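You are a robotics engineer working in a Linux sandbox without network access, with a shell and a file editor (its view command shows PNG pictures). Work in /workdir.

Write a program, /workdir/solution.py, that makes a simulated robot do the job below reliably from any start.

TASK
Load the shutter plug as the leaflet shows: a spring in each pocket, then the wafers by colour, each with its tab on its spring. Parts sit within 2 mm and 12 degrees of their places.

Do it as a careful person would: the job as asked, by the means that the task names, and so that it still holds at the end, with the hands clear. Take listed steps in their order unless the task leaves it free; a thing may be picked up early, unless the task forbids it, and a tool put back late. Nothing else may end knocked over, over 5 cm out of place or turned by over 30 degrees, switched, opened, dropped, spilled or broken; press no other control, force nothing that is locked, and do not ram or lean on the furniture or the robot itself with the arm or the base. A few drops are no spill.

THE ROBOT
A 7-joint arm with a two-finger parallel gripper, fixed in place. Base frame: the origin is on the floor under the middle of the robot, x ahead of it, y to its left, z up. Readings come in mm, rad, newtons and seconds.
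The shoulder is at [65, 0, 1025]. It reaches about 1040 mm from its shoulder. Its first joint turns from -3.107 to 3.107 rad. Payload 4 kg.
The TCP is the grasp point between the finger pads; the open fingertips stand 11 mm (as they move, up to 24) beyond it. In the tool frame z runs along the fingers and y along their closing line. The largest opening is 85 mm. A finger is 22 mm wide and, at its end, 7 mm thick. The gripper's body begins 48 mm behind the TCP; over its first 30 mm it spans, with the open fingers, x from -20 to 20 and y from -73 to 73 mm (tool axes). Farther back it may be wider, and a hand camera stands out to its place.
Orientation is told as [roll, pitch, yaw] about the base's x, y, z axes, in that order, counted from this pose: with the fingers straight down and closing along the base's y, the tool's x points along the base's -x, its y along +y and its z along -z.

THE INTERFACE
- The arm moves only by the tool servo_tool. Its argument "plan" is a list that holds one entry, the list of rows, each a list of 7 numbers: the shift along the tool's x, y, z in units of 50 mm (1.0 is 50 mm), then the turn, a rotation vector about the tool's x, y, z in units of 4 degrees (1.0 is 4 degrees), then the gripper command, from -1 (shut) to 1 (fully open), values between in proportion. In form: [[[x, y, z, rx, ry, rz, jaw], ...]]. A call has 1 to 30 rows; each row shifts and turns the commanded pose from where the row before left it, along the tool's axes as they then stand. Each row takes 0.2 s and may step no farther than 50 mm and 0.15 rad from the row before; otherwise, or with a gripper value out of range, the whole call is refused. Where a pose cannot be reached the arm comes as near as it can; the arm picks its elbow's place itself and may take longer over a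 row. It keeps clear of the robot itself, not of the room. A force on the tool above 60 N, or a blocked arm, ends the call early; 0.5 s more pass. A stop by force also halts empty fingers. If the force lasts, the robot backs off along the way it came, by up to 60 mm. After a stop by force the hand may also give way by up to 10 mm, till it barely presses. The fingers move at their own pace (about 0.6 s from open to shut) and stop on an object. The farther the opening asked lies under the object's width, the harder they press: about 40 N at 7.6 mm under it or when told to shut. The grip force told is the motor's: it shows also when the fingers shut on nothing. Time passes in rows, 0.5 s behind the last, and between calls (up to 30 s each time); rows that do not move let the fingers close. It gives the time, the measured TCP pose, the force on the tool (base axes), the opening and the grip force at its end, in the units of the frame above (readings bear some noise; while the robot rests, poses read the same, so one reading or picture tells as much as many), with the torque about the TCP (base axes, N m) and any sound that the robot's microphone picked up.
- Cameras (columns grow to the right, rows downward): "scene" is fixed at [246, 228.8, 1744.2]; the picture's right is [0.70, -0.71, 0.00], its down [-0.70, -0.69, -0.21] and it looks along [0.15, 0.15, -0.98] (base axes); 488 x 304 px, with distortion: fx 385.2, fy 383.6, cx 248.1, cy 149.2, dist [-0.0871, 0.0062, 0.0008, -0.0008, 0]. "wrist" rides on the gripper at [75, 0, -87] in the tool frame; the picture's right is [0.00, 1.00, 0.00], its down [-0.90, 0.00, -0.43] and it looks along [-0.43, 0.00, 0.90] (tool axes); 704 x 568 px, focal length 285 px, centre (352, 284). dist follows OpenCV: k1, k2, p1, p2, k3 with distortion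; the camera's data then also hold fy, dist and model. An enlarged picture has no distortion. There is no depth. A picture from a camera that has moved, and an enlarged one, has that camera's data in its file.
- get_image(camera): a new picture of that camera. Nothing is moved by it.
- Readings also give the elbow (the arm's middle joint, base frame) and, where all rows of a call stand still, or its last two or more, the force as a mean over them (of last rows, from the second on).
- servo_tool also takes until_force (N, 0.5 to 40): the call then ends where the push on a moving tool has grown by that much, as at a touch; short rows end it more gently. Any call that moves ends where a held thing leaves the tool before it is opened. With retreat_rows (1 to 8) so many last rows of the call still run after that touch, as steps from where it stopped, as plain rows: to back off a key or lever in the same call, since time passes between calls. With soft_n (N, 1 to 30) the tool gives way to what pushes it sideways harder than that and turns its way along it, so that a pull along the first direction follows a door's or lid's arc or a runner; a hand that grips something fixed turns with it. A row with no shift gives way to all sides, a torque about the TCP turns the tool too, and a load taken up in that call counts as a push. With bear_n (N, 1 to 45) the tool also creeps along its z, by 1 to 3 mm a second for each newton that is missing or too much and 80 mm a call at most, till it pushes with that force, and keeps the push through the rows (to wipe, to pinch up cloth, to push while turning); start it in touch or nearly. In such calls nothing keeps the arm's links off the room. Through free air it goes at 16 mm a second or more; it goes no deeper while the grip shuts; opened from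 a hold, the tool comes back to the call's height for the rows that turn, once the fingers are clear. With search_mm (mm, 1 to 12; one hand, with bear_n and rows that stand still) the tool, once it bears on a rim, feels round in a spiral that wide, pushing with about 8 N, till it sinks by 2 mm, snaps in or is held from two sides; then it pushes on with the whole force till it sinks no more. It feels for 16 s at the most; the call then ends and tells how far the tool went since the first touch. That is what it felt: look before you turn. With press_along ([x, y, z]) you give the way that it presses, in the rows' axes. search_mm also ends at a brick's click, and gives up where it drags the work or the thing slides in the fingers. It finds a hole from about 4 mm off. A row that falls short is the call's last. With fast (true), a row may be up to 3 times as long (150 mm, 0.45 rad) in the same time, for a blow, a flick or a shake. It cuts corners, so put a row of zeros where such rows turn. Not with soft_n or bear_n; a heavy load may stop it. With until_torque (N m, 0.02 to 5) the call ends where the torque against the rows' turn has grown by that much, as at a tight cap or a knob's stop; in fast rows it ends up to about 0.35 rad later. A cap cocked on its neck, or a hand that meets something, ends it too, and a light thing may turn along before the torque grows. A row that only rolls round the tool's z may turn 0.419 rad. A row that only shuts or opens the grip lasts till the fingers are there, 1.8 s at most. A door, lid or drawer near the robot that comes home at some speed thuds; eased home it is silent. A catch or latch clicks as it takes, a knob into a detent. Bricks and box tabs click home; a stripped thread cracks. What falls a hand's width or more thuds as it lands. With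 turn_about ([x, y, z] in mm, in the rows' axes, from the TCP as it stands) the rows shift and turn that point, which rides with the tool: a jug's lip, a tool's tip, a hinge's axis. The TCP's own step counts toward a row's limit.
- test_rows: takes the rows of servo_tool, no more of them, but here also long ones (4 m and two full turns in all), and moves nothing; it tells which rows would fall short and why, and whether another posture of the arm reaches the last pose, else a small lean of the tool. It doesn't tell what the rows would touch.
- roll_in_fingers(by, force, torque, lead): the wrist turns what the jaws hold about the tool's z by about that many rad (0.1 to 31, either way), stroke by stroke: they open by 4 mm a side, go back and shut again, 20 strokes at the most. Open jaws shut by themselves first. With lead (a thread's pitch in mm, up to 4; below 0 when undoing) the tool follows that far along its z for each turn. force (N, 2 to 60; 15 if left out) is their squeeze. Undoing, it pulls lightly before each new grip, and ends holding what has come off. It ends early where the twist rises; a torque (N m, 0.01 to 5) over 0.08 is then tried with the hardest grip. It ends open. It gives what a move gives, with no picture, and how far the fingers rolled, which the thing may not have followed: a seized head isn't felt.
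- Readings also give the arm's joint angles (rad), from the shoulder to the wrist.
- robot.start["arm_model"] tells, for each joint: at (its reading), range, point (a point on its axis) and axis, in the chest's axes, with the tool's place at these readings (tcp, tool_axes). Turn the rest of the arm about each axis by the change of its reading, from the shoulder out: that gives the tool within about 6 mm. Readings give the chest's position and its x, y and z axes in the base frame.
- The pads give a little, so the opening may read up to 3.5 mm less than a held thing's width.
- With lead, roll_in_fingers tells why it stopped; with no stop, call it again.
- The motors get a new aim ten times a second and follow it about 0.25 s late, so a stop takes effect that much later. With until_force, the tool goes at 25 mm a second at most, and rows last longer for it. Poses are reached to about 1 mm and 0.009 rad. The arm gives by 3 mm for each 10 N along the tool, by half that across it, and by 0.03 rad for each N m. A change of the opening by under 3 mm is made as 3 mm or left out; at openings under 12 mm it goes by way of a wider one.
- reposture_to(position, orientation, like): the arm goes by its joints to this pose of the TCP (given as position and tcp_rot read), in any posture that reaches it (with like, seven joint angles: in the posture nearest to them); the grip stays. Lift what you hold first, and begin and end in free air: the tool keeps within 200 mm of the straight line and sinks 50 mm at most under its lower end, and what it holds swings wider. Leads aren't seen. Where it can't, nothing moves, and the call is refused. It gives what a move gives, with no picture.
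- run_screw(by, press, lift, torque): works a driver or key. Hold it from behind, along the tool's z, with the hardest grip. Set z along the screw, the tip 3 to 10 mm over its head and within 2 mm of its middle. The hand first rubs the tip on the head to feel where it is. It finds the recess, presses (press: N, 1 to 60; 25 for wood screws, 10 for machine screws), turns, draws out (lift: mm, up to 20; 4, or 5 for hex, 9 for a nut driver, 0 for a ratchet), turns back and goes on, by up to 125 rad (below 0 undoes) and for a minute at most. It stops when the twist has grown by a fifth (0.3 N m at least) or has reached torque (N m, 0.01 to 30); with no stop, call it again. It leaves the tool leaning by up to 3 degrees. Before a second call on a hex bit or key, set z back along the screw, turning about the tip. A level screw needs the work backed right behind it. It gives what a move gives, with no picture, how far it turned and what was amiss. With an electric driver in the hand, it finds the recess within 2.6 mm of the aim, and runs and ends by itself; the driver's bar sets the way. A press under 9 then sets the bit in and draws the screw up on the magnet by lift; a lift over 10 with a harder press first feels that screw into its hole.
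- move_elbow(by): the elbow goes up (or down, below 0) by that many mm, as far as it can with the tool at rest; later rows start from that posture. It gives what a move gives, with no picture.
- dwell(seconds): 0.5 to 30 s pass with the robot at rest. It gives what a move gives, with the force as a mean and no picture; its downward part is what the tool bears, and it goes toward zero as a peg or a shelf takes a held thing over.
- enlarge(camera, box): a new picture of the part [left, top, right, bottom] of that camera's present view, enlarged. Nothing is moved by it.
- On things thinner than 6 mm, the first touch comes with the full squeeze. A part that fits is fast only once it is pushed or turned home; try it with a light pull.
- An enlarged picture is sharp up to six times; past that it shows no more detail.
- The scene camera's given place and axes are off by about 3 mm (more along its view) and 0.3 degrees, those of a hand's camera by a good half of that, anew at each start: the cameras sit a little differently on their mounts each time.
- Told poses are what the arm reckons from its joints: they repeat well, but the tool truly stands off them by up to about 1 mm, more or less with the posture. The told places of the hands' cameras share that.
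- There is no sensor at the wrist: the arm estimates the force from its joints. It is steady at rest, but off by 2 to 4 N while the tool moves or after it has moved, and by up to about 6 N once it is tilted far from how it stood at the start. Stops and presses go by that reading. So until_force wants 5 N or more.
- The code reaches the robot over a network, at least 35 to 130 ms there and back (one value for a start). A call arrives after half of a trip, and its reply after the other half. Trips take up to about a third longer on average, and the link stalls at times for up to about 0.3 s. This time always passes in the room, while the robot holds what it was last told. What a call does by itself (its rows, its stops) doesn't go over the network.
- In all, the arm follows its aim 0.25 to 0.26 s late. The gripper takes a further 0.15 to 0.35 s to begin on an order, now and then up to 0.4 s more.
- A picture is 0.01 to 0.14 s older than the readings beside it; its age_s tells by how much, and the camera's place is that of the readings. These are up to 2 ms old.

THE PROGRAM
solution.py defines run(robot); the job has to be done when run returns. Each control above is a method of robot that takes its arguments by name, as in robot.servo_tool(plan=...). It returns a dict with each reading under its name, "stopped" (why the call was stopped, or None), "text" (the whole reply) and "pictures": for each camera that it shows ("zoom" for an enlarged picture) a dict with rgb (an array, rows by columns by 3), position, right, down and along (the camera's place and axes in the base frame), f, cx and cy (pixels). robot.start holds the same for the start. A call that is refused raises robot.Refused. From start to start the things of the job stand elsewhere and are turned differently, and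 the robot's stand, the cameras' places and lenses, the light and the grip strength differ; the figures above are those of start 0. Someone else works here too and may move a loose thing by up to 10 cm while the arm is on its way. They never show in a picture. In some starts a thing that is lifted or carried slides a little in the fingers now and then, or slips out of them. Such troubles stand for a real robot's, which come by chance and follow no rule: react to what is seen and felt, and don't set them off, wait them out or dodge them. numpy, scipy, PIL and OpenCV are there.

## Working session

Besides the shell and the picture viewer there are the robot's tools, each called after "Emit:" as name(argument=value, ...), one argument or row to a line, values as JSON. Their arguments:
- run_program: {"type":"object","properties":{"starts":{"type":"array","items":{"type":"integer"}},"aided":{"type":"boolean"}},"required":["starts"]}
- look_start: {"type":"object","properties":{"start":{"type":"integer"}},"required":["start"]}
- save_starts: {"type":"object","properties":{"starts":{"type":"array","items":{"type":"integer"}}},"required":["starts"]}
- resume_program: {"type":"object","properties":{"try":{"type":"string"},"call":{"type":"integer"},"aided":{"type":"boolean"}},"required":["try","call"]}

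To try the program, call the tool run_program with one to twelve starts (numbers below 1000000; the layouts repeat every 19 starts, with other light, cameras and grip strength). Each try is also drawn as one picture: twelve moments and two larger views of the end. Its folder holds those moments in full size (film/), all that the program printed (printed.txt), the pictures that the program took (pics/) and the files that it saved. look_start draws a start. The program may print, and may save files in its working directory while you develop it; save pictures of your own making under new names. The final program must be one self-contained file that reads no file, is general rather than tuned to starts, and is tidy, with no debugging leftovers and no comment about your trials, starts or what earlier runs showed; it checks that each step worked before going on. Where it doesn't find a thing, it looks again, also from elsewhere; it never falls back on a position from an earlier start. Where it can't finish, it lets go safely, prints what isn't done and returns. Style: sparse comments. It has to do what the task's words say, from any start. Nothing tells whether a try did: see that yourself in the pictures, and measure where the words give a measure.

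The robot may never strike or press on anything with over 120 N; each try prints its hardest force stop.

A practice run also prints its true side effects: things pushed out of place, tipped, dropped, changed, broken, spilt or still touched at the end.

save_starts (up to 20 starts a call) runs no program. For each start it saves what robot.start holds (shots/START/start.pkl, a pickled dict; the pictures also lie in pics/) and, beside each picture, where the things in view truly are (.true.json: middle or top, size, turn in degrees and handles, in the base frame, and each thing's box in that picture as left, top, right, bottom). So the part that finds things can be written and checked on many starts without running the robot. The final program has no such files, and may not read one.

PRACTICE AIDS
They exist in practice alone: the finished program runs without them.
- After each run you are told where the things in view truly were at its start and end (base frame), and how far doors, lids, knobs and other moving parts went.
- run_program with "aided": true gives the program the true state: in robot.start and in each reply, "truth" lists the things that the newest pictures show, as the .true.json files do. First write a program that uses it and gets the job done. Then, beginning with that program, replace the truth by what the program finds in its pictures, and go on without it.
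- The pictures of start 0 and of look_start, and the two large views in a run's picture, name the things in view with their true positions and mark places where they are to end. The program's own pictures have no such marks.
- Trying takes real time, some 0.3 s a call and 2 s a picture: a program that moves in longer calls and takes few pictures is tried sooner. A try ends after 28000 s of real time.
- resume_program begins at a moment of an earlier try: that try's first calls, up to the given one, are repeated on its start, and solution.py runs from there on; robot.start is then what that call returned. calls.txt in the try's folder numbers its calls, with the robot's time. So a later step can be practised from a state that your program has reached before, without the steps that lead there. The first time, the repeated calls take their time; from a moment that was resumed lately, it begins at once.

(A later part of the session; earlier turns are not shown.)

Emit:
run_program(
  starts=[5000,5001,5002,5003,5004,5005,5006,5007,5008,5009,5010,5011],
)

```text
start 5000: the program ran to its end; ended at 671 s after 433 calls; force stops 0; side effects: none; picture: runs/081_start5000/film.png
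truly, at the start (base frame, mm): copper wafer middle [599.0, 186.0, 763.0], turned -27.0 degrees; brass wafer middle [499.0, 237.0, 763.0], turned -27.0 degrees; steel wafer middle [549.0, 212.0, 763.0], turned -27.0 degrees; steel wafer middle [524.0, 224.0, 763.0], turned -27.0 degrees; copper wafer middle [574.0, 199.0, 763.0], turned -27.0 degrees; brass wafer middle [474.0, 249.0, 763.0], turned -27.0 degrees; spring holder middle [389.0, 453.0, 750.0], turned -45.0 degrees; shutter plug middle [530.0, 354.0, 776.0], turned -45.0 degrees; wafer holder middle [536.0, 217.0, 749.0], turned -27.0 degrees
truly, at the end (base frame, mm): wafer spring middle [516.0, 356.0, 778.0], turned -60.0 degrees; copper wafer middle [537.0, 349.0, 778.0], turned -45.0 degrees; wafer spring middle [541.0, 354.0, 778.0], turned -89.0 degrees; brass wafer middle [539.0, 343.0, 778.0], turned 135.0 degrees; wafer spring middle [532.0, 363.0, 778.0], turned 56.0 degrees; steel wafer middle [530.0, 352.0, 779.0], turned 135.0 degrees; wafer spring middle [535.0, 338.0, 778.0], turned 152.0 degrees; steel wafer middle [527.0, 358.0, 778.0], turned -45.0 degrees; wafer spring middle [526.0, 347.0, 778.0], turned -14.0 degrees; copper wafer middle [518.0, 368.0, 778.0], turned -45.0 degrees; wafer spring middle [523.0, 372.0, 778.0], turned -33.0 degrees; brass wafer middle [521.0, 361.0, 778.0], turned 135.0 degrees; shutter plug middle [529.0, 355.0, 776.0], turned -45.0 degrees; wafer holder middle [535.0, 217.0, 749.0], turned -27.0 degrees; leaflet middle [634.0, 573.0, 873.0], turned -52.0 degrees; spring holder middle [389.0, 453.0, 750.0], turned -45.0 degrees

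start 5001: the program ran to its end; ended at 754 s after 451 calls; force stops 0; side effects: none; picture: runs/081_start5001/film.png
truly, at the start (base frame, mm): spring holder middle [305.0, 450.0, 750.0], turned -47.0 degrees
truly, at the end (base frame, mm): wafer spring middle [462.0, 362.0, 778.0], turned 116.0 degrees; copper wafer middle [467.0, 348.0, 778.0], turned -45.0 degrees; wafer spring middle [471.0, 353.0, 778.0], turned -125.0 degrees; brass wafer middle [469.0, 342.0, 778.0], turned 135.0 degrees; wafer spring middle [453.0, 371.0, 778.0], turned -122.0 degrees; steel wafer middle [460.0, 351.0, 778.0], turned 135.0 degrees; wafer spring middle [446.0, 356.0, 778.0], turned 159.0 degrees; steel wafer middle [457.0, 358.0, 779.0], turned -44.0 degrees; wafer spring middle [465.0, 337.0, 778.0], turned 105.0 degrees; copper wafer middle [448.0, 367.0, 778.0], turned -45.0 degrees; wafer spring middle [456.0, 347.0, 778.0], turned -90.0 degrees; brass wafer middle [451.0, 360.0, 778.0], turned 135.0 degrees; shutter plug middle [459.0, 354.0, 776.0], turned -45.0 degrees; leaflet middle [559.0, 499.0, 873.0], turned -59.0 degrees; wafer holder middle [442.0, 195.0, 749.0], turned -44.0 degrees; spring holder middle [305.0, 450.0, 750.0], turned -47.0 degrees

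start 5002: the program ran to its end; ended at 859 s after 538 calls; force stops 0; side effects: none; picture: runs/081_start5002/film.png
truly, at the start (base frame, mm): copper wafer middle [696.0, 278.0, 763.0], turned -23.0 degrees; brass wafer middle [593.0, 322.0, 763.0], turned -23.0 degrees; steel wafer middle [619.0, 311.0, 763.0], turned -23.0 degrees; brass wafer middle [568.0, 333.0, 763.0], turned -23.0 degrees; shutter plug middle [566.0, 460.0, 776.0], turned -45.0 degrees; wafer holder middle [632.0, 305.0, 749.0], turned -23.0 degrees
truly, at the end (base frame, mm): wafer spring middle [568.0, 468.0, 778.0], turned -10.0 degrees; copper wafer middle [573.0, 454.0, 778.0], turned -45.0 degrees; wafer spring middle [562.0, 453.0, 778.0], turned 59.0 degrees; brass wafer middle [575.0, 448.0, 779.0], turned 135.0 degrees; wafer spring middle [552.0, 462.0, 778.0], turned 32.0 degrees; steel wafer middle [566.0, 457.0, 778.0], turned 135.0 degrees; wafer spring middle [571.0, 443.0, 778.0], turned 126.0 degrees; steel wafer middle [564.0, 463.0, 778.0], turned -45.0 degrees; wafer spring middle [559.0, 478.0, 778.0], turned 30.0 degrees; copper wafer middle [554.0, 473.0, 778.0], turned -45.0 degrees; wafer spring middle [577.0, 459.0, 778.0], turned 55.0 degrees; brass wafer middle [557.0, 466.0, 778.0], turned 135.0 degrees; shutter plug middle [565.0, 460.0, 776.0], turned -45.0 degrees; wafer holder middle [632.0, 304.0, 749.0], turned -23.0 degrees; spring holder middle [424.0, 559.0, 750.0], turned -45.0 degrees; leaflet middle [748.0, 660.0, 873.0], turned -43.0 degrees

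start 5003: the program ran to its end; ended at 841 s after 524 calls; force stops 0; side effects: none; picture: runs/081_start5003/film.png
truly, at the start (base frame, mm): brass wafer middle [522.0, 232.0, 763.0], turned -61.0 degrees; brass wafer middle [509.0, 256.0, 763.0], turned -61.0 degrees; wafer holder middle [542.0, 194.0, 749.0], turned -61.0 degrees
truly, at the end (base frame, mm): wafer spring middle [607.0, 336.0, 778.0], turned 150.0 degrees; copper wafer middle [609.0, 347.0, 779.0], turned -45.0 degrees; wafer spring middle [598.0, 346.0, 778.0], turned 159.0 degrees; brass wafer middle [611.0, 341.0, 779.0], turned 133.0 degrees; wafer spring middle [613.0, 352.0, 778.0], turned -75.0 degrees; steel wafer middle [602.0, 350.0, 779.0], turned 135.0 degrees; wafer spring middle [589.0, 355.0, 778.0], turned -23.0 degrees; steel wafer middle [600.0, 357.0, 778.0], turned -45.0 degrees; wafer spring middle [595.0, 370.0, 778.0], turned 20.0 degrees; copper wafer middle [590.0, 366.0, 778.0], turned -45.0 degrees; wafer spring middle [604.0, 361.0, 778.0], turned 46.0 degrees; brass wafer middle [593.0, 359.0, 778.0], turned 135.0 degrees; shutter plug middle [601.0, 353.0, 776.0], turned -45.0 degrees; wafer holder middle [542.0, 194.0, 749.0], turned -61.0 degrees; spring holder middle [460.0, 453.0, 750.0], turned -45.0 degrees; leaflet middle [763.0, 583.0, 873.0], turned -38.0 degrees

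start 5004: the program ran to its end; ended at 685 s after 430 calls; force stops 0; side effects: none; picture: runs/081_start5004/film.png
truly, at the start (base frame, mm): copper wafer middle [476.0, 252.0, 763.0], turned -48.0 degrees; brass wafer middle [401.0, 335.0, 763.0], turned -48.0 degrees; steel wafer middle [438.0, 293.0, 763.0], turned -48.0 degrees; steel wafer middle [420.0, 314.0, 763.0], turned -48.0 degrees; copper wafer middle [457.0, 272.0, 763.0], turned -48.0 degrees; brass wafer middle [382.0, 356.0, 763.0], turned -48.0 degrees
truly, at the end (base frame, mm): wafer spring middle [497.0, 469.0, 778.0], turned 111.0 degrees; copper wafer middle [501.0, 455.0, 778.0], turned -43.0 degrees; wafer spring middle [506.0, 459.0, 778.0], turned 122.0 degrees; brass wafer middle [504.0, 448.0, 778.0], turned 135.0 degrees; wafer spring middle [481.0, 462.0, 778.0], turned -160.0 degrees; steel wafer middle [495.0, 458.0, 779.0], turned 135.0 degrees; wafer spring middle [490.0, 453.0, 778.0], turned -6.0 degrees; steel wafer middle [492.0, 464.0, 778.0], turned -45.0 degrees; wafer spring middle [488.0, 478.0, 778.0], turned 129.0 degrees; copper wafer middle [483.0, 473.0, 778.0], turned -45.0 degrees; wafer spring middle [500.0, 444.0, 778.0], turned 32.0 degrees; brass wafer middle [486.0, 467.0, 778.0], turned 135.0 degrees; shutter plug middle [494.0, 460.0, 776.0], turned -45.0 degrees; leaflet middle [669.0, 514.0, 873.0], turned -38.0 degrees; wafer holder middle [427.0, 303.0, 749.0], turned -48.0 degrees; spring holder middle [354.0, 559.0, 750.0], turned -45.0 degrees

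start 5005: the program ran to its end; ended at 971 s after 609 calls; force stops 0; side effects: none; picture: runs/081_start5005/film.png
truly, at the start (base frame, mm): copper wafer middle [621.0, 317.0, 763.0], turned -13.0 degrees; brass wafer middle [512.0, 342.0, 763.0], turned -13.0 degrees; steel wafer middle [567.0, 329.0, 763.0], turned -13.0 degrees; steel wafer middle [539.0, 336.0, 763.0], turned -13.0 degrees; copper wafer middle [594.0, 323.0, 763.0], turned -13.0 degrees; brass wafer middle [485.0, 348.0, 763.0], turned -13.0 degrees; spring holder middle [388.0, 405.0, 750.0], turned -34.0 degrees; shutter plug middle [530.0, 495.0, 776.0], turned -45.0 degrees; wafer holder middle [553.0, 331.0, 749.0], turned -13.0 degrees
truly, at the end (base frame, mm): wafer spring middle [526.0, 489.0, 778.0], turned -120.0 degrees; copper wafer middle [537.0, 491.0, 778.0], turned -45.0 degrees; wafer spring middle [535.0, 479.0, 778.0], turned 149.0 degrees; brass wafer middle [539.0, 484.0, 778.0], turned 135.0 degrees; wafer spring middle [523.0, 513.0, 778.0], turned -71.0 degrees; steel wafer middle [530.0, 493.0, 778.0], turned 135.0 degrees; wafer spring middle [532.0, 504.0, 778.0], turned 82.0 degrees; steel wafer middle [528.0, 500.0, 778.0], turned -46.0 degrees; wafer spring middle [541.0, 495.0, 778.0], turned 164.0 degrees; copper wafer middle [518.0, 509.0, 778.0], turned -45.0 degrees; wafer spring middle [516.0, 498.0, 778.0], turned -89.0 degrees; brass wafer middle [521.0, 503.0, 778.0], turned 135.0 degrees; shutter plug middle [529.0, 496.0, 776.0], turned -45.0 degrees; wafer holder middle [552.0, 331.0, 749.0], turned -13.0 degrees; leaflet middle [622.0, 702.0, 873.0], turned -55.0 degrees; spring holder middle [385.0, 407.0,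 750.0], turned -35.0 degrees

start 5006: the program ran to its end; ended at 714 s after 438 calls; force stops 0; side effects: none; picture: runs/081_start5006/film.png
truly, at the start (base frame, mm): copper wafer middle [546.0, 269.0, 763.0], turned -39.0 degrees; brass wafer middle [458.0, 339.0, 763.0], turned -39.0 degrees; steel wafer middle [502.0, 304.0, 763.0], turned -39.0 degrees; steel wafer middle [480.0, 321.0, 763.0], turned -39.0 degrees; copper wafer middle [524.0, 286.0, 763.0], turned -39.0 degrees; brass wafer middle [437.0, 356.0, 763.0], turned -39.0 degrees; wafer holder middle [490.0, 312.0, 749.0], turned -39.0 degrees; shutter plug middle [495.0, 460.0, 776.0], turned -45.0 degrees; spring holder middle [354.0, 559.0, 750.0], turned -45.0 degrees
truly, at the end (base frame, mm): wafer spring middle [507.0, 459.0, 778.0], turned 124.0 degrees; copper wafer middle [502.0, 454.0, 779.0], turned -44.0 degrees; wafer spring middle [482.0, 461.0, 778.0], turned -59.0 degrees; brass wafer middle [505.0, 448.0, 779.0], turned 136.0 degrees; wafer spring middle [500.0, 443.0, 778.0], turned -58.0 degrees; steel wafer middle [496.0, 457.0, 778.0], turned 135.0 degrees; wafer spring middle [491.0, 452.0, 778.0], turned -118.0 degrees; steel wafer middle [493.0, 463.0, 779.0], turned -45.0 degrees; wafer spring middle [498.0, 468.0, 778.0], turned -91.0 degrees; copper wafer middle [484.0, 472.0, 778.0], turned -45.0 degrees; wafer spring middle [489.0, 477.0, 778.0], turned -29.0 degrees; brass wafer middle [487.0, 466.0, 779.0], turned 135.0 degrees; shutter plug middle [495.0, 460.0, 776.0], turned -45.0 degrees; wafer holder middle [490.0, 311.0, 749.0], turned -39.0 degrees; leaflet middle [571.0, 711.0, 873.0], turned -45.0 degrees; spring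 holder middle [354.0, 559.0, 750.0], turned -45.0 degrees

start 5007: the program ran to its end; ended at 1056 s after 683 calls; force stops 0; side effects: none; picture: runs/081_start5007/film.png
truly, at the start (base frame, mm): copper wafer middle [697.0, 199.0, 763.0], turned -42.0 degrees; brass wafer middle [614.0, 275.0, 763.0], turned -42.0 degrees; steel wafer middle [635.0, 256.0, 763.0], turned -42.0 degrees; wafer spring middle [363.0, 354.0, 746.0], turned 34.0 degrees; brass wafer middle [593.0, 293.0, 763.0], turned -42.0 degrees; wafer holder middle [644.0, 245.0, 749.0], turned -42.0 degrees
truly, at the end (base frame, mm): wafer spring middle [507.0, 388.0, 778.0], turned 34.0 degrees; copper wafer middle [502.0, 383.0, 778.0], turned -45.0 degrees; wafer spring middle [498.0, 397.0, 778.0], turned -28.0 degrees; brass wafer middle [505.0, 377.0, 779.0], turned 135.0 degrees; wafer spring middle [482.0, 390.0, 778.0], turned 55.0 degrees; steel wafer middle [496.0, 386.0, 778.0], turned 135.0 degrees; wafer spring middle [501.0, 372.0, 778.0], turned 165.0 degrees; steel wafer middle [493.0, 392.0, 778.0], turned -45.0 degrees; wafer spring middle [491.0, 381.0, 778.0], turned 35.0 degrees; copper wafer middle [484.0, 401.0, 778.0], turned -45.0 degrees; wafer spring middle [489.0, 406.0, 778.0], turned 74.0 degrees; brass wafer middle [487.0, 395.0, 778.0], turned 135.0 degrees; shutter plug middle [495.0, 389.0, 776.0], turned -45.0 degrees; leaflet middle [597.0, 523.0, 873.0], turned -48.0 degrees; spring holder middle [354.0, 488.0, 750.0], turned -45.0 degrees; wafer holder middle [643.0, 246.0, 749.0], turned -42.0 degrees

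start 5008: the program ran to its end; ended at 685 s after 433 calls; force stops 0; side effects: none; picture: runs/081_start5008/film.png
truly, at the start (base frame, mm): wafer spring middle [264.0, 587.0, 746.0], turned 82.0 degrees; copper wafer middle [495.0, 143.0, 763.0], turned -18.0 degrees; wafer holder middle [455.0, 154.0, 749.0], turned -18.0 degrees; shutter plug middle [424.0, 389.0, 776.0], turned -45.0 degrees
truly, at the end (base frame, mm): wafer spring middle [430.0, 372.0, 778.0], turned 77.0 degrees; copper wafer middle [432.0, 383.0, 778.0], turned -45.0 degrees; wafer spring middle [421.0, 381.0, 778.0], turned 168.0 degrees; brass wafer middle [435.0, 377.0, 778.0], turned 135.0 degrees; wafer spring middle [436.0, 388.0, 778.0], turned -90.0 degrees; steel wafer middle [425.0, 386.0, 778.0], turned 135.0 degrees; wafer spring middle [411.0, 391.0, 778.0], turned 91.0 degrees; steel wafer middle [423.0, 393.0, 778.0], turned -45.0 degrees; wafer spring middle [427.0, 397.0, 778.0], turned -140.0 degrees; copper wafer middle [413.0, 402.0, 778.0], turned -44.0 degrees; wafer spring middle [418.0, 406.0, 778.0], turned 13.0 degrees; brass wafer middle [416.0, 395.0, 778.0], turned 135.0 degrees; shutter plug middle [424.0, 389.0, 776.0], turned -45.0 degrees; leaflet middle [565.0, 588.0, 873.0], turned -53.0 degrees; spring holder middle [283.0, 488.0, 750.0], turned -45.0 degrees; wafer holder middle [454.0, 154.0, 749.0], turned -18.0 degrees

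start 5009: the program ran to its end; ended at 1236 s after 819 calls; force stops 3, the hardest at 60 N; side effects: none; picture: runs/081_start5009/film.png
truly, at the start (base frame, mm): copper wafer middle [669.0, 127.0, 763.0], turned -28.0 degrees; wafer spring middle [272.0, 463.0, 746.0], turned -105.0 degrees; brass wafer middle [570.0, 180.0, 763.0], turned -28.0 degrees; steel wafer middle [620.0, 154.0, 763.0], turned -28.0 degrees; wafer spring middle [298.0, 436.0, 746.0], turned -130.0 degrees; steel wafer middle [595.0, 167.0, 763.0], turned -28.0 degrees; copper wafer middle [644.0, 140.0, 763.0], turned -28.0 degrees; brass wafer middle [546.0, 193.0, 763.0], turned -28.0 degrees; wafer holder middle [607.0, 159.0, 749.0], turned -28.0 degrees; shutter plug middle [530.0, 354.0, 776.0], turned -45.0 degrees
truly, at the end (base frame, mm): wafer spring middle [543.0, 352.0, 778.0], turned -168.0 degrees; copper wafer middle [669.0, 127.0, 763.0], turned -28.0 degrees; wafer spring middle [528.0, 346.0, 778.0], turned -104.0 degrees; brass wafer middle [570.0, 180.0, 763.0], turned -28.0 degrees; wafer spring middle [525.0, 370.0, 778.0], turned 150.0 degrees; steel wafer middle [620.0, 154.0, 763.0], turned -28.0 degrees; wafer spring middle [504.0, 343.0, 750.0], turned -110.0 degrees; steel wafer middle [595.0, 167.0, 763.0], turned -28.0 degrees; wafer spring middle [534.0, 361.0, 778.0], turned -61.0 degrees; copper wafer middle [644.0, 140.0, 763.0], turned -28.0 degrees; wafer spring middle [518.0, 355.0, 778.0], turned 120.0 degrees; brass wafer middle [546.0, 193.0, 763.0], turned -28.0 degrees; shutter plug middle [531.0, 353.0, 776.0], turned -45.0 degrees; leaflet middle [602.0, 571.0, 873.0], turned -47.0 degrees; spring holder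 middle [389.0, 453.0, 750.0], turned -45.0 degrees; wafer holder middle [607.0, 159.0, 749.0], turned -28.0 degrees

start 5010: the program ran to its end; ended at 760 s after 461 calls; force stops 0; side effects: none; picture: runs/081_start5010/film.png
truly, at the start (base frame, mm): steel wafer middle [572.0, 236.0, 763.0], turned -76.0 degrees; copper wafer middle [578.0, 208.0, 763.0], turned -76.0 degrees; spring holder middle [283.0, 488.0, 750.0], turned -45.0 degrees
truly, at the end (base frame, mm): wafer spring middle [410.0, 392.0, 778.0], turned 67.0 degrees; copper wafer middle [431.0, 384.0, 778.0], turned -45.0 degrees; wafer spring middle [435.0, 389.0, 778.0], turned 77.0 degrees; brass wafer middle [433.0, 378.0, 778.0], turned 135.0 degrees; wafer spring middle [429.0, 374.0, 778.0], turned -60.0 degrees; steel wafer middle [424.0, 387.0, 779.0], turned 135.0 degrees; wafer spring middle [426.0, 398.0, 778.0], turned -170.0 degrees; steel wafer middle [422.0, 394.0, 778.0], turned -45.0 degrees; wafer spring middle [420.0, 382.0, 778.0], turned 148.0 degrees; copper wafer middle [412.0, 403.0, 778.0], turned -45.0 degrees; wafer spring middle [417.0, 407.0, 778.0], turned -3.0 degrees; brass wafer middle [415.0, 396.0, 778.0], turned 135.0 degrees; shutter plug middle [423.0, 390.0, 776.0], turned -45.0 degrees; leaflet middle [611.0, 517.0, 873.0], turned -48.0 degrees; spring holder middle [283.0, 488.0, 750.0], turned -45.0 degrees; wafer holder middle [566.0, 249.0, 749.0], turned -76.0 degrees

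start 5011: the program ran to its end; ended at 1179 s after 733 calls; force stops 0; side effects: none; picture: runs/081_start5011/film.png
truly, at the start (base frame, mm): copper wafer middle [477.0, 202.0, 763.0], turned -29.0 degrees; spring holder middle [319.0, 456.0, 750.0], turned -45.0 degrees
truly, at the end (base frame, mm): wafer spring middle [456.0, 346.0, 778.0], turned -148.0 degrees; copper wafer middle [467.0, 348.0, 778.0], turned -44.0 degrees; wafer spring middle [465.0, 337.0, 778.0], turned -30.0 degrees; brass wafer middle [470.0, 342.0, 779.0], turned 135.0 degrees; wafer spring middle [472.0, 353.0, 778.0], turned -91.0 degrees; steel wafer middle [460.0, 351.0, 778.0], turned 135.0 degrees; wafer spring middle [447.0, 355.0, 778.0], turned 28.0 degrees; steel wafer middle [458.0, 357.0, 778.0], turned -45.0 degrees; wafer spring middle [453.0, 371.0, 778.0], turned 153.0 degrees; copper wafer middle [448.0, 367.0, 778.0], turned -45.0 degrees; wafer spring middle [462.0, 362.0, 778.0], turned -99.0 degrees; brass wafer middle [451.0, 360.0, 778.0], turned 135.0 degrees; shutter plug middle [459.0, 354.0, 776.0], turned -45.0 degrees; wafer holder middle [440.0, 221.0, 749.0], turned -29.0 degrees; leaflet middle [584.0, 556.0, 873.0], turned -43.0 degrees; spring holder middle [319.0, 456.0, 750.0], turned -45.0 degrees
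```

```bash
cd /workdir && cat runs/081_start5009/printed.txt | head -50; grep -v "^lower\|^touch" runs/081_start5009/log.txt | cut -c1-200 | sed -n 1,260p
```

```text
mount [ 74.48   1.11 -86.9 ] 1.0
      [v001_find_plug t=13.7]
      [v002_find_plug t=13.7]
plug [529.36 354.6  774.77] -44.903502383017816 0.9938837920489296
      [v003_plug t=19.1]
fit (array([529.83, 354.22, 775.78]), -45.08884301452553, 0.9754098360655737)
      [v004_plug t=20.4]
fit (array([529.73, 354.19, 775.81]), -45.07267455613864, 0.9398907103825137)
      [v005_over t=25.2]
front -228.0
      [v006_check t=28.8]
slid -0.10000000000000142 [-0.1   0.12  0.  ] 0.9836065573770492
pockets [-0.54 -0.86 -0.66 -0.79 -0.67 -0.86] [0.01 0.07 0.05 0.05 0.11 0.05] [2.95 2.94 0.93 0.91 1.02 2.85]
stray [ 2.26 -1.17  4.  ] 0 0.034345075488090515
      [v007_tile t=34.7]
spot [-178.15    5.02  -28.  ]
spot [-148.19  -63.08  -28.  ]
spot [  1.07  -6.87 -28.  ]
spot [  5.05 -15.96 -28.  ]
      [v008_sight t=36.8]
ring [408.98 481.9  750.  ] 0.59 coil [411.29 484.35 741.8 ] 45 0.036
grip 4 -0.0807587853320797 0.0
held [ 7.48 -0.   30.47] 4.0
      [v009_held t=62.8]
follow [ 0.06 -0.22  0.  ] 0.5854341736694678
slot 0 0 [-16.35   8.99  14.32]
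drawn [-15.6    7.43   8.32]
release [-15.88   7.71   5.22] [-0.3, 0.9, -0.8]
      [v010_check t=81.5]
slid 0.09999999999999787 [0.13 0.21 0.  ] 0.9699453551912568
pockets [ 0.27 -0.87 -0.63 -0.79 -0.55 -0.84] [ 0.75 -0.01  0.03  0.05  0.1   0.02] [0.36 2.06 1.   0.96 1.04 2.85]
stray [-13.12   0.61   4.  ] 45 0.03402825444936752
      [v011_sight t=86.8]
ring [380.8  412.84 750.  ] 0.65 coil [381.68 411.9  741.8 ] 135 0.036
grip 4 260.9192412146679 0.0
held [ 7.39  0.   30.84] 4.0
      [v012_held t=105.4]
follow [0.29 0.33 0.  ] 0.8071625344352618
slot 2 0 [-2.92  9.53 14.17]
drawn [-2.71  7.9   8.47]
release [-3.2   6.9   5.47] [0.5, 0.9, -1.3]
      [v013_check t=125.2]
slid -0.20000000000000284 [-0.18  0.3   0.  ] 0.953551912568306
pockets [ 0.32 -0.83  0.17 -0.84 -0.59 -0.87] [ 0.77 -0.    0.48  0.03  0.11 -0.01] [0.36 1.91 0.51 0.96 1.04 2.96]
stray [1.94 1.7  4.  ] 90 0.03934863209724426
      [v014_tile t=131.1]
spot [-318.3   -29.58  -28.  ]
      [v015_sight t=133.1]
ring [286.56 557.65 750.  ] 0.73 coil [289.95 557.63 741.8 ] 0 0.036
grip 4 -45.08075878533208 0.0
held [ 7.41  0.   30.09] 4.0
      [v016_held t=158.5]
follow [ 0.1  -0.15  0.  ] 0.9316939890710383
slot 4 0 [ 9.63  8.65 14.24]
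drawn [9.56 7.16 7.84]
release [9.77 7.09 5.04] [-0.1, 1.4, -0.2]
      [v017_check t=177.2]
slid -0.10000000000000142 [-0.05  0.44  0.  ] 0.9754098360655737
pockets [ 0.35 -0.81  0.08 -0.77  0.06 -0.8 ] [ 0.54 -0.    0.41  0.04  0.35  0.02] [0.51 2.43 0.24 0.68 0.   3.35]
stray [-13.34   0.83   4.  ] 45 0.03844769299030304
      [v018_tile t=182.9]
spot [-222.96 -106.88  -28.  ]
spot [-260.76 -105.53  -28.  ]
      [v019_sight t=184.7]
ring [297.35 436.82 750.  ] 0.74 coil [300.55 436.86 741.8 ] 0 0.036
grip 4 -45.08075878533208 0.0
held [ 7.55 -0.   29.1 ] 4.0
   STOP 208.1 stopped in row 9: the held thing left the tool; the commanded pose is now the measured one [501.8, 356.3, 839.3] 0.0
Trying again: stopped in row 9: the held thing left the tool; the commanded pose is now the measured one
MISSED stopped in row 9: the held thing left the tool; the commanded pose is now the measured one [501.8 356.3 839.3] 0.0 [0.431, 0.857, -0.469, 1.325, 0.401, 1.051, 1.395]
   STOP 208.1 stopped in row 9: the held thing left the tool; the commanded pose is now the measured one [501.8, 356.3, 839.3] 0.0
      [v020_missed t=209.7]
      [v021_tile t=213.6]
spot [ 15.48  13.44 -28.  ]
spot [  0.54  12.95 -28.  ]
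spot [-14.86  13.4  -28.  ]
spot [-128.11  -99.24  -28.  ]
spot [-100.87  -56.5   -28.  ]
spot [ 19.7   -1.02 -28.  ]
spot [-12.51  -1.07 -28.  ]
      [v022_check t=217.6]
slid -0.10000000000000142 [-0.07  0.28  0.  ] 0.994535519125683
pockets [ 0.29 -0.81  0.14 -0.74  0.07 -0.8 ] [0.54 0.05 0.41 0.02 0.3  0.03] [0.51 3.17 0.24 0.74 0.   3.35]
stray [2.36 1.48 4.  ] 93 0.03476845100522041
      [v023_sight t=222.9]
ring [418.04 385.94 750.  ] -0.08 coil [416.29 382.98 741.8 ] 78 0.118
      [v024_sight t=224.7]
ring [372.38 373.29 750.  ] 0.52 coil [374.74 375.69 741.8 ] 45 0.035
grip 4 -45.08075878533208 0.0
held [ 7.8   0.   30.82] 4.0
      [v025_held t=249.3]
follow [0.06 0.36 0.  ] 0.6502732240437158
slot 1 0 [-9.39 -8.65 14.46]
drawn [-9.71 -6.98  8.77]
blocked at [-9.71 -7.1   8.67]
      [v026_sblock t=262.6]
slot 1 0.6 [-8.91 -9.38 14.2 ]
drawn [-8.98 -8.04  8.  ]
release [-9.32 -7.41  4.51] [-2.1, 0.6, 0.4]
      [v027_check t=281.7]
slid -0.40000000000000213 [-0.34 -0.12  0.  ] 0.9918032786885246
pockets [ 0.31  0.08  0.09 -0.72  0.03 -0.8 ] [0.61 0.66 0.56 0.05 0.36 0.03] [0.31 0.57 0.22 0.76 0.29 3.12]
stray [13.39  0.23  4.  ] 45 0.03877862170338631
      [v028_sight t=287.0]
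ring [272.09 463.5  750.  ] 0.67 coil [271.96 466.83 741.8 ] 90 0.036
grip 4 -45.08075878533208 0.0
held [ 7.73  0.   30.22] 4.0
      [v029_held t=307.0]
follow [0.1  0.07 0.  ] 0.855191256830601
slot 3 0 [ 3.34 -9.41 13.61]
drawn [ 3.19 -7.29  7.51]
release [ 3.19 -7.28  5.01] [0.4, 0.5, 0.3]
      [v030_check t=322.8]
slid -0.3000000000000007 [-0.25 -0.01  0.  ] 0.994535519125683
pockets [ 0.33 -0.01  0.07  0.25  0.03 -0.8 ] [0.7  0.82 0.44 0.78 0.34 0.02] [0.16 0.45 0.47 0.24 0.48 3.01]
stray [13.5   0.33  4.  ] 45 0.034777455031871796
      [v031_over t=329.1]
free [   0. -113.  -36.] 134.91924121466792
      [v032_sight t=331.6]
ring [418.05 385.46 750.  ] -0.08 coil [416.44 382.53 741.8 ] 78 0.113
flat grip 4 180 5.800000000000001 19.0
      [v033_flat t=352.1]
flat held 0.0 [1.53 1.05 2.04]
Trying again: the fingers do not hold the part
MISSED the fingers do not hold the part [416.6 377.8 765.8] 0.0 [0.611, 0.86, -0.339, 1.583, 0.379, 0.757, 0.244]
      [v034_missed t=356.2]
      [v035_tile t=360.2]
spot [-106.19  -60.03  -28.  ]
      [v036_check t=364.0]
slid -0.3000000000000007 [-0.27 -0.06  0.  ] 0.9863387978142076
pockets [ 0.3   0.15  0.13  0.17  0.05 -0.83] [0.63 0.83 0.57 0.81 0.36 0.05] [0.16 0.45 0.43 0.24 0.48 2.96]
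stray [-13.55  -0.45   4.  ] 45 0.032754894345998764
      [v037_sight t=369.4]
ring [412.84 382.93 750.  ] -0.04 coil [411.95 383.55 741.8 ] 78 0.111
      [v038_over t=372.4]
free [   0. -113.  -36.] 134.91924121466792
      [v039_sight t=374.8]
ring [412.83 381.63 750.  ] -0.01 coil [412.1 383.7 741.8] 78 0.109
flat grip 4 180 5.800000000000001 19.0
      [v040_flat t=391.6]
flat held 4.0 [-0.17  0.92  0.32]
      [v041_down t=402.1]
set down [0.59 0.61 0.1 ]
      [v042_sight t=416.3]
ring [446.55 278.73 750.  ] 0.0 coil [451.52 274.55 741.8 ] 135 0.11
      [v043_corner t=433.5]
corner [ 0.63 -0.19  0.12]
      [v044_corner t=438.3]
      [v045_corner t=440.6]
corner held 4.0
      [v046_down t=447.3]
set down [-0.69  0.83  1.2 ]
      [v047_sight t=462.6]
ring [450.15 274.81 750.  ] 0.53 coil [450.02 278.15 741.8 ] 90 0.037
grip 4 -45.08075878533208 0.0
held [ 7.75  0.   29.9 ] 4.0
   STOP 485.6 stopped in row 8: the held thing left the tool; the commanded pose is now the measured one [540.8, 330.9, 839.8] 0.0
Trying again: stopped in row 8: the held thing left the tool; the commanded pose is now the measured one
MISSED stopped in row 8: the held thing left the tool; the commanded pose is now the measured one [540.8 330.9 839.8] 0.0 [0.456, 0.86, -0.286, 1.253, 0.246, 1.065, 1.588]
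   STOP 485.6 stopped in row 8: the held thing left the tool; the commanded pose is now the measured one [540.8, 330.9, 839.8] 0.0
      [v048_missed t=487.2]
      [v049_tile t=491.1]
spot [  6.88  11.71 -28.  ]
spot [ -1.73  -7.21 -28.  ]
spot [ -8.06  11.68 -28.  ]
spot [-16.9   -6.53 -28.  ]
spot [-24.16  11.43 -28.  ]
spot [-13.14 -26.59 -28.  ]
spot [ 10.4   -2.99 -28.  ]
spot [-17.38   4.2  -28.  ]
      [v050_check t=495.1]
slid -0.3000000000000007 [-0.21 -0.11  0.  ] 0.9808743169398907
pockets [ 0.29  0.09  0.1   0.21  0.04 -0.83] [0.66 0.74 0.54 0.7  0.39 0.02] [0.16 0.45 0.43 0.24 0.48 2.9 ]
stray [ -9.7  -21.87   4.  ] 0 0.07141903787851334
      [v051_sight t=500.4]
ring [510.7  341.61 750.  ] 0.0 coil [504.48 343.67 741.8 ] 162 0.084
      [v052_sight2 t=501.9]
ring [498.32 345.75 750.  ] 0.0 coil [502.68 344.87 741.8 ] 171 0.088
rise 10.4061081421994
      [v053_over t=504.5]
free [   0. -113.  -36.] 134.91924121466792
      [v054_sight t=506.7]
ring [510.51 341.71 750.  ] -0.0 coil [504.2  343.86 741.8 ] 165 0.084
      [v055_sight2 t=508.2]
ring [498.44 345.62 750.  ] -0.0 coil [502.85 344.61 741.8 ] 171 0.091
rise 7.733133942416771
flat grip -5.85498720283638 90 8.25 22.5
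astray [507.  333.6 800.3] [501.67 334.36 789.56] [0.613, 0.829, -0.056, 1.433, 0.068, 0.862, 0.607] [1.7, -3.0, 15.3]
Trying again: the arm did not get there
MISSED the arm did not get there [506.4 334.  801.1] 19.1 [0.602, 0.838, -0.066, 1.41, 0.063, 0.894, 0.625]
      [v056_missed t=516.1]
      [v057_tile t=518.6]
spot [ 12.24  14.88 -28.  ]
spot [  3.4   -3.33 -28.  ]
spot [-18.56  15.31 -28.  ]
spot [ -2.69  14.86 -28.  ]
spot [-12.    -3.35 -28.  ]
spot [-12.9  -26.69 -28.  ]
spot [ 14.6    0.89 -28.  ]
spot [-12.48   7.38 -28.  ]
      [v058_check t=522.6]
slid -0.20000000000000284 [-0.16 -0.15  0.  ] 0.994535519125683
pockets [ 0.32  0.1   0.15  0.18  0.02 -0.82] [0.64 0.7  0.5  0.41 0.36 0.03] [0.16 0.45 0.43 0.33 0.48 2.96]
stray [ -9.7  -21.66   4.  ] 0 0.0691712498664856
      [v059_sight t=527.8]
ring [510.64 341.85 750.  ] 0.0 coil [504.28 343.73 741.8 ] 168 0.083
      [v060_sight2 t=529.4]
ring [498.44 345.97 750.  ] 0.0 coil [502.78 345.08 741.8 ] 171 0.09
rise 9.629266289643397
      [v061_over t=531.9]
free [   0. -113.  -36.] 134.91924121466792
      [v062_sight t=534.1]
ring [506.84 342.25 750.  ] -0.01 coil [504.05 343.92 741.8 ] 168 0.088
      [v063_sight2 t=535.7]
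ring [498.05 345.92 750.  ] -0.0 coil [502.55 344.97 741.8 ] 168 0.091
rise 9.287641901232405
flat grip -6.7833123230807475 90 8.25 22.5
astray [507.1 333.2 800.6] [501.99 334.29 791.06] [0.602, 0.831, -0.07, 1.429, 0.079, 0.866, 0.653] [1.8, -4.0, 13.1]
Trying again: the arm did not get there
MISSED the arm did not get there [506.8 333.5 801.1] 19.1 [0.597, 0.84, -0.077, 1.408, 0.075, 0.897, 0.663]
      [v064_missed t=543.8]
      [v065_tile t=547.7]
spot [ 11.9   15.85 -28.  ]
spot [-11.88  -2.39 -28.  ]
spot [ -2.81  15.59 -28.  ]
spot [  3.52  -2.83 -28.  ]
spot [-18.67  16.04 -28.  ]
spot [-12.78 -26.19 -28.  ]
spot [ 14.01   2.08 -28.  ]
      [v066_check t=551.7]
slid -0.3000000000000007 [-0.32  0.12  0.  ] 0.9863387978142076
pockets [ 0.3   0.08  0.1   0.15  0.04 -0.83] [0.58 0.63 0.59 0.63 0.33 0.  ] [0.24 0.45 0.43 0.24 0.56 3.01]
stray [ -9.91 -21.44   4.  ] 0 0.06974147260189056
      [v067_sight t=557.0]
ring [510.67 341.72 750.  ] 0.0 coil [504.41 343.7  741.8 ] 165 0.089
      [v068_sight2 t=558.5]
ring [498.57 345.62 750.  ] -0.0 coil [503.06 344.75 741.8 ] 168 0.092
rise 8.24685793113747
      [v069_over t=561.1]
free [   0. -113.  -36.] 134.91924121466792
      [v070_sight t=563.3]
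ring [510.43 341.58 750.  ] -0.0 coil [504.05 343.59 741.8 ] 168 0.086
      [v071_sight2 t=564.9]
ring [498.13 345.67 750.  ] 0.0 coil [502.55 344.79 741.8 ] 168 0.089
rise 9.611017081566843
flat grip -6.607351754104911 90 8.25 22.5
astray [506.8 333.6 800.3] [501.97 334.02 791.37] [0.6, 0.833, -0.077, 1.426, 0.086, 0.871, 0.651] [1.0, -3.2, 12.5]
Trying again: the arm did not get there
MISSED the arm did not get there [506.  333.9 801.3] 19.1 [0.595, 0.84, -0.082, 1.407, 0.082, 0.899, 0.66]
      [v072_missed t=573.0]
      [v073_tile t=575.7]
spot [ -2.6   14.65 -28.  ]
spot [  3.73  -3.31 -28.  ]
spot [ 12.1   14.91 -28.  ]
spot [-11.67  -2.86 -28.  ]
spot [-18.7   15.33 -28.  ]
spot [-13.04 -26.66 -28.  ]
spot [ 14.92   0.91 -28.  ]
spot [-12.62   7.4  -28.  ]
      [v074_check t=579.7]
```

View /workdir/runs/081_start5009/film.png

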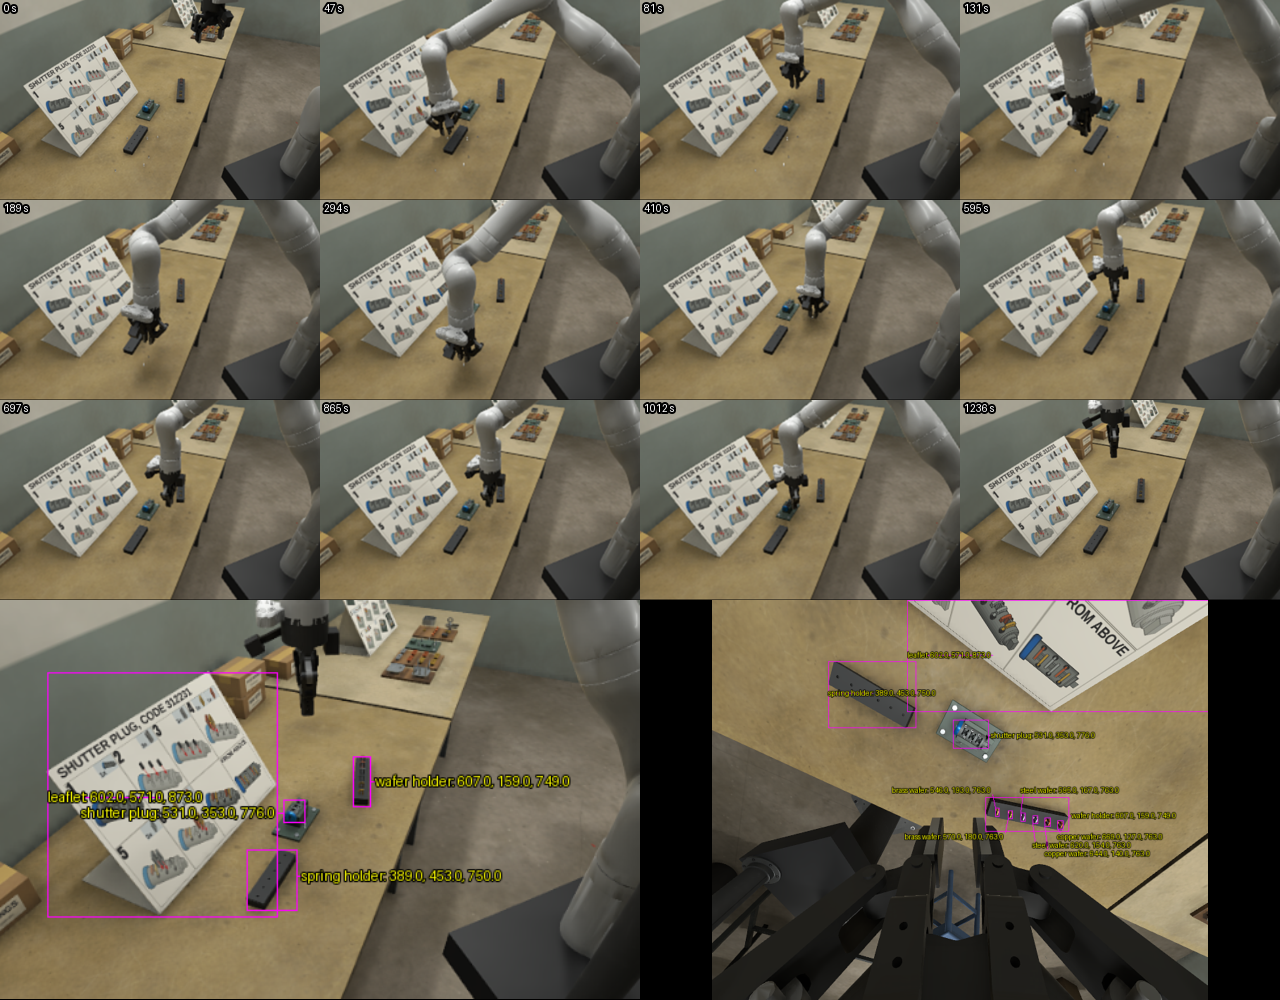

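```bash
cd /workdir/runs/081_start5009 && python3 -c "
import cv2,numpy as np,glob
fs=[glob.glob(f'v{n:03d}_*.png')[0] for n in (50,54,55,56)]
im=[cv2.resize(cv2.imread(f),(640,516)) for f in fs]
cv2.imwrite('/tmp/m.png',np.vstack([np.hstack(im[:2]),np.hstack(im[2:])]))"; grep -n "flat grip\|MISSED\|STOP" log.txt | cut -c1-220 | tail -70; cat /workdir/src/x_drop.py /workdir/src/x_lie.py; tail -3 log.txt
```

```text
82:   STOP 208.1 stopped in row 9: the held thing left the tool; the commanded pose is now the measured one [501.8, 356.3, 839.3] 0.0
84:MISSED stopped in row 9: the held thing left the tool; the commanded pose is now the measured one [501.8 356.3 839.3] 0.0 [0.431, 0.857, -0.469, 1.325, 0.401, 1.051, 1.395]
85:   STOP 208.1 stopped in row 9: the held thing left the tool; the commanded pose is now the measured one [501.8, 356.3, 839.3] 0.0
145:flat grip 4 180 5.800000000000001 19.0
154:MISSED the fingers do not hold the part [416.6 377.8 765.8] 0.0 [0.611, 0.86, -0.339, 1.583, 0.379, 0.757, 0.244]
168:flat grip 4 180 5.800000000000001 19.0
203:   STOP 485.6 stopped in row 8: the held thing left the tool; the commanded pose is now the measured one [540.8, 330.9, 839.8] 0.0
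205:MISSED stopped in row 8: the held thing left the tool; the commanded pose is now the measured one [540.8 330.9 839.8] 0.0 [0.456, 0.86, -0.286, 1.253, 0.246, 1.065, 1.588]
206:   STOP 485.6 stopped in row 8: the held thing left the tool; the commanded pose is now the measured one [540.8, 330.9, 839.8] 0.0
233:flat grip -5.85498720283638 90 8.25 22.5
236:MISSED the arm did not get there [506.4 334.  801.1] 19.1 [0.602, 0.838, -0.066, 1.41, 0.063, 0.894, 0.625]
263:flat grip -6.7833123230807475 90 8.25 22.5
266:MISSED the arm did not get there [506.8 333.5 801.1] 19.1 [0.597, 0.84, -0.077, 1.408, 0.075, 0.897, 0.663]
292:flat grip -6.607351754104911 90 8.25 22.5
295:MISSED the arm did not get there [506.  333.9 801.3] 19.1 [0.595, 0.84, -0.082, 1.407, 0.082, 0.899, 0.66]
322:flat grip -5.85498720283638 90 8.25 22.5
325:MISSED the arm did not get there [506.  333.  801.3] 19.1 [0.607, 0.838, -0.058, 1.41, 0.054, 0.897, 0.628]
351:flat grip -6.031218284682283 90 8.25 22.5
354:MISSED the arm did not get there [507.1 333.4 801. ] 19.1 [0.599, 0.84, -0.072, 1.407, 0.066, 0.897, 0.62]
381:flat grip -4.888030298721638 90 8.25 22.5
384:MISSED the arm did not get there [504.5 334.  801.6] 19.1 [0.602, 0.836, -0.07, 1.414, 0.063, 0.894, 0.567]
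410:flat grip -4.888030298721679 90 8.25 22.5
413:MISSED the arm did not get there [506.2 332.6 801.2] 19.1 [0.611, 0.836, -0.049, 1.412, 0.047, 0.895, 0.581]
440:flat grip -5.065632312471147 90 8.25 22.5
443:MISSED the arm did not get there [507.2 333.2 800.8] 19.6 [0.604, 0.84, -0.063, 1.408, 0.063, 0.894, 0.571]
469:flat grip -6.607351754104911 90 8.25 22.5
472:MISSED the arm did not get there [506.6 333.5 801. ] 19.1 [0.593, 0.841, -0.08, 1.405, 0.075, 0.902, 0.674]
498:flat grip -6.7833123230807475 90 8.25 22.5
501:MISSED the arm did not get there [507.1 333.4 801.1] 19.1 [0.586, 0.84, -0.094, 1.408, 0.091, 0.895, 0.654]
528:flat grip -6.783312323080707 90 8.25 22.5
531:MISSED the arm did not get there [505.4 333.4 801.5] 19.1 [0.581, 0.838, -0.105, 1.414, 0.098, 0.894, 0.651]
558:flat grip -6.7833123230807475 90 8.25 22.5
561:MISSED the arm did not get there [507.2 333.3 801.2] 19.1 [0.579, 0.843, -0.106, 1.405, 0.101, 0.901, 0.646]
586:flat grip -6.960824197175879 90 8.25 22.5
589:MISSED the arm did not get there [507.1 333.1 801. ] 19.1 [0.576, 0.841, -0.113, 1.407, 0.108, 0.899, 0.646]
616:flat grip -6.031218284682323 90 8.25 22.5
619:MISSED the arm did not get there [507.6 332.9 800.7] 19.6 [0.585, 0.841, -0.099, 1.407, 0.099, 0.897, 0.597]
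645:flat grip -6.783312323080707 90 8.25 22.5
646:   STOP 903.7 stopped in row 3: the force on the tool passed its limit at 60 N (the readings are from after the stop); the commanded pose is now the measured one [502.4, 334.5, 801.9] 18.7
648:MISSED stopped in row 3: the force on the tool passed its limit at 60 N (the readings are from after the stop); the commanded pose is now the measured one [502.4 334.5 801.9] 18.7 [0.578, 0.836, -0.119, 1.419, 0.112,
649:   STOP 903.7 stopped in row 3: the force on the tool passed its limit at 60 N (the readings are from after the stop); the commanded pose is now the measured one [502.4, 334.5, 801.9] 18.7
675:flat grip -6.031218284682283 90 8.25 22.5
678:MISSED the arm did not get there [507.  333.9 800.9] 19.6 [0.567, 0.845, -0.129, 1.405, 0.124, 0.901, 0.578]
705:flat grip -6.607351754104873 90 8.25 22.5
706:   STOP 956.2 stopped in row 3: the force on the tool passed its limit at 60 N (the readings are from after the stop); the commanded pose is now the measured one [503.2, 334.0, 801.8] 18.7
708:MISSED stopped in row 3: the force on the tool passed its limit at 60 N (the readings are from after the stop); the commanded pose is now the measured one [503.2 334.  801.8] 18.7 [0.569, 0.838, -0.136, 1.415, 0.131,
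709:   STOP 956.2 stopped in row 3: the force on the tool passed its limit at 60 N (the readings are from after the stop); the commanded pose is now the measured one [503.2, 334.0, 801.8] 18.7
735:flat grip -4.888030298721638 90 8.25 22.5
738:MISSED the arm did not get there [504.9 333.9 801.5] 18.7 [0.571, 0.84, -0.127, 1.412, 0.122, 0.899, 0.52]
764:flat grip -6.429800245704021 90 8.25 22.5
767:MISSED the arm did not get there [507.2 333.7 801.1] 19.1 [0.557, 0.845, -0.147, 1.405, 0.14, 0.899, 0.621]
794:flat grip -4.712225236009121 90 8.25 22.5
797:MISSED the arm did not get there [504.2 333.9 801.8] 18.7 [0.572, 0.84, -0.126, 1.412, 0.12, 0.901, 0.525]
824:flat grip -6.607351754104911 90 8.25 22.5
827:MISSED the arm did not get there [506.6 333.  801.4] 19.1 [0.548, 0.845, -0.162, 1.407, 0.155, 0.902, 0.611]
853:flat grip -5.241504379155431 90 8.25 22.5
856:MISSED the arm did not get there [506.2 333.6 801.1] 19.1 [0.565, 0.841, -0.138, 1.412, 0.138, 0.894, 0.517]
883:flat grip -5.065632312471106 90 8.25 22.5
886:MISSED the arm did not get there [506.6 333.4 800.9] 19.6 [0.559, 0.845, -0.143, 1.405, 0.136, 0.902, 0.517]
912:flat grip -4.888030298721638 90 8.25 22.5
915:MISSED the arm did not get there [505.7 333.1 801.2] 19.1 [0.555, 0.843, -0.148, 1.41, 0.138, 0.901, 0.515]
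941:flat grip -6.960824197175918 90 8.25 22.5
944:MISSED the arm did not get there [507.3 332.5 801.1] 19.1 [0.543, 0.845, -0.173, 1.408, 0.168, 0.899, 0.599]
971:flat grip -6.960824197175918 90 8.25 22.5
974:MISSED the arm did not get there [508.1 332.9 800.6] 19.6 [0.538, 0.85, -0.178, 1.403, 0.168, 0.904, 0.602]
1001:flat grip -5.6777298147356206 90 8.25 22.5
1002:   STOP 1232.1 stopped in row 3: the force on the tool passed its limit at 60 N (the readings are from after the stop); the commanded pose is now the measured one [502.0, 334.1, 802.0] 18.7
1004:MISSED stopped in row 3: the force on the tool passed its limit at 60 N (the readings are from after the stop); the commanded pose is now the measured one [502.  334.1 802. ] 18.7 [0.553, 0.838, -0.168, 1.422, 0.164
1006:   STOP 1232.1 stopped in row 3: the force on the tool passed its limit at 60 N (the readings are from after the stop); the commanded pose is now the measured one [502.0, 334.1, 802.0] 18.7

_seat = Job.seat_wafer
def seat(self, slot, held):
    a = self.arm
    if not hasattr(self, 'rng'): self.rng, self.dropped = np.random.default_rng(int(abs(self.plug[0] * 1000))), set()
    rng = self.rng
    if slot in (1, 3, 4) and slot not in self.dropped:
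        self.dropped.add(slot)
        here = a.p.copy(); rack = self.rack[0] if self.rack else here
        k = rng.integers(6)
        spot = [here, here, self.place(0, 0, 0), self.place((slot - 2.5) * PITCH, 0, 0), self.place(30, -20, 0), self.place(-10, 0, 0)][k]
        spot = np.append(spot[:2] + rng.uniform(-7, 7, 2), self.bench + rng.uniform(55, 70))
        self.move(spot, held, self.yaw - 90 + rng.uniform(-60, 60) * (k != 3), 0); a.grip(14); a.send([], 4)
        log('DROPPED', slot, CODE[slot], (spot - self.plug) @ rz(self.yaw), a.reply['t'])
        a.jaw = -1; a.send([], 4)
        raise Missed('dropped on purpose')
    _seat(self, slot, held)
    log('SEATED', slot, a.reply['t'])
Job.seat_wafer = seat


def work(self):
    a = self.arm
    self.repeat(self.get_bearings)
    n = [int(abs(a.mount[1]) * 100)]
    def step():
        if a.reply['t'] > 1300: return False
        held = self.fetch_spring(6)
        keep = self.spots
        p, heading = self.free_place(); self.spots = []
        yaw = heading + 10 * (n[0] % 5 - 2)
        self.move(p + 35 * UP, held, yaw)
        a.go(p + 25 * UP - down(yaw, 40) @ held, yaw, 40)
        a.go(p + 7 * UP - down(yaw, 40) @ held); a.grip(14); a.shift(0, 0, -20, 5)
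        self.survey(p); near = sorted(self.spots, key=lambda s: np.linalg.norm(s - p)); self.spots = keep
        n[0] += 1
        if near:
            log('BEGIN')
            self.set_right(near[0])
            found = self.sight_spring(self.spots[0])
            log('RESULT', 'gone' if not found else 'standing' if found[2] is None else 'lying')
        return True
    self.repeat(step)
Job.work = work
   STOP 1232.1 stopped in row 3: the force on the tool passed its limit at 60 N (the readings are from after the stop); the commanded pose is now the measured one [502.0, 334.1, 802.0] 18.7
      [v264_missed t=1233.7]
real time 789.4902489185333
```

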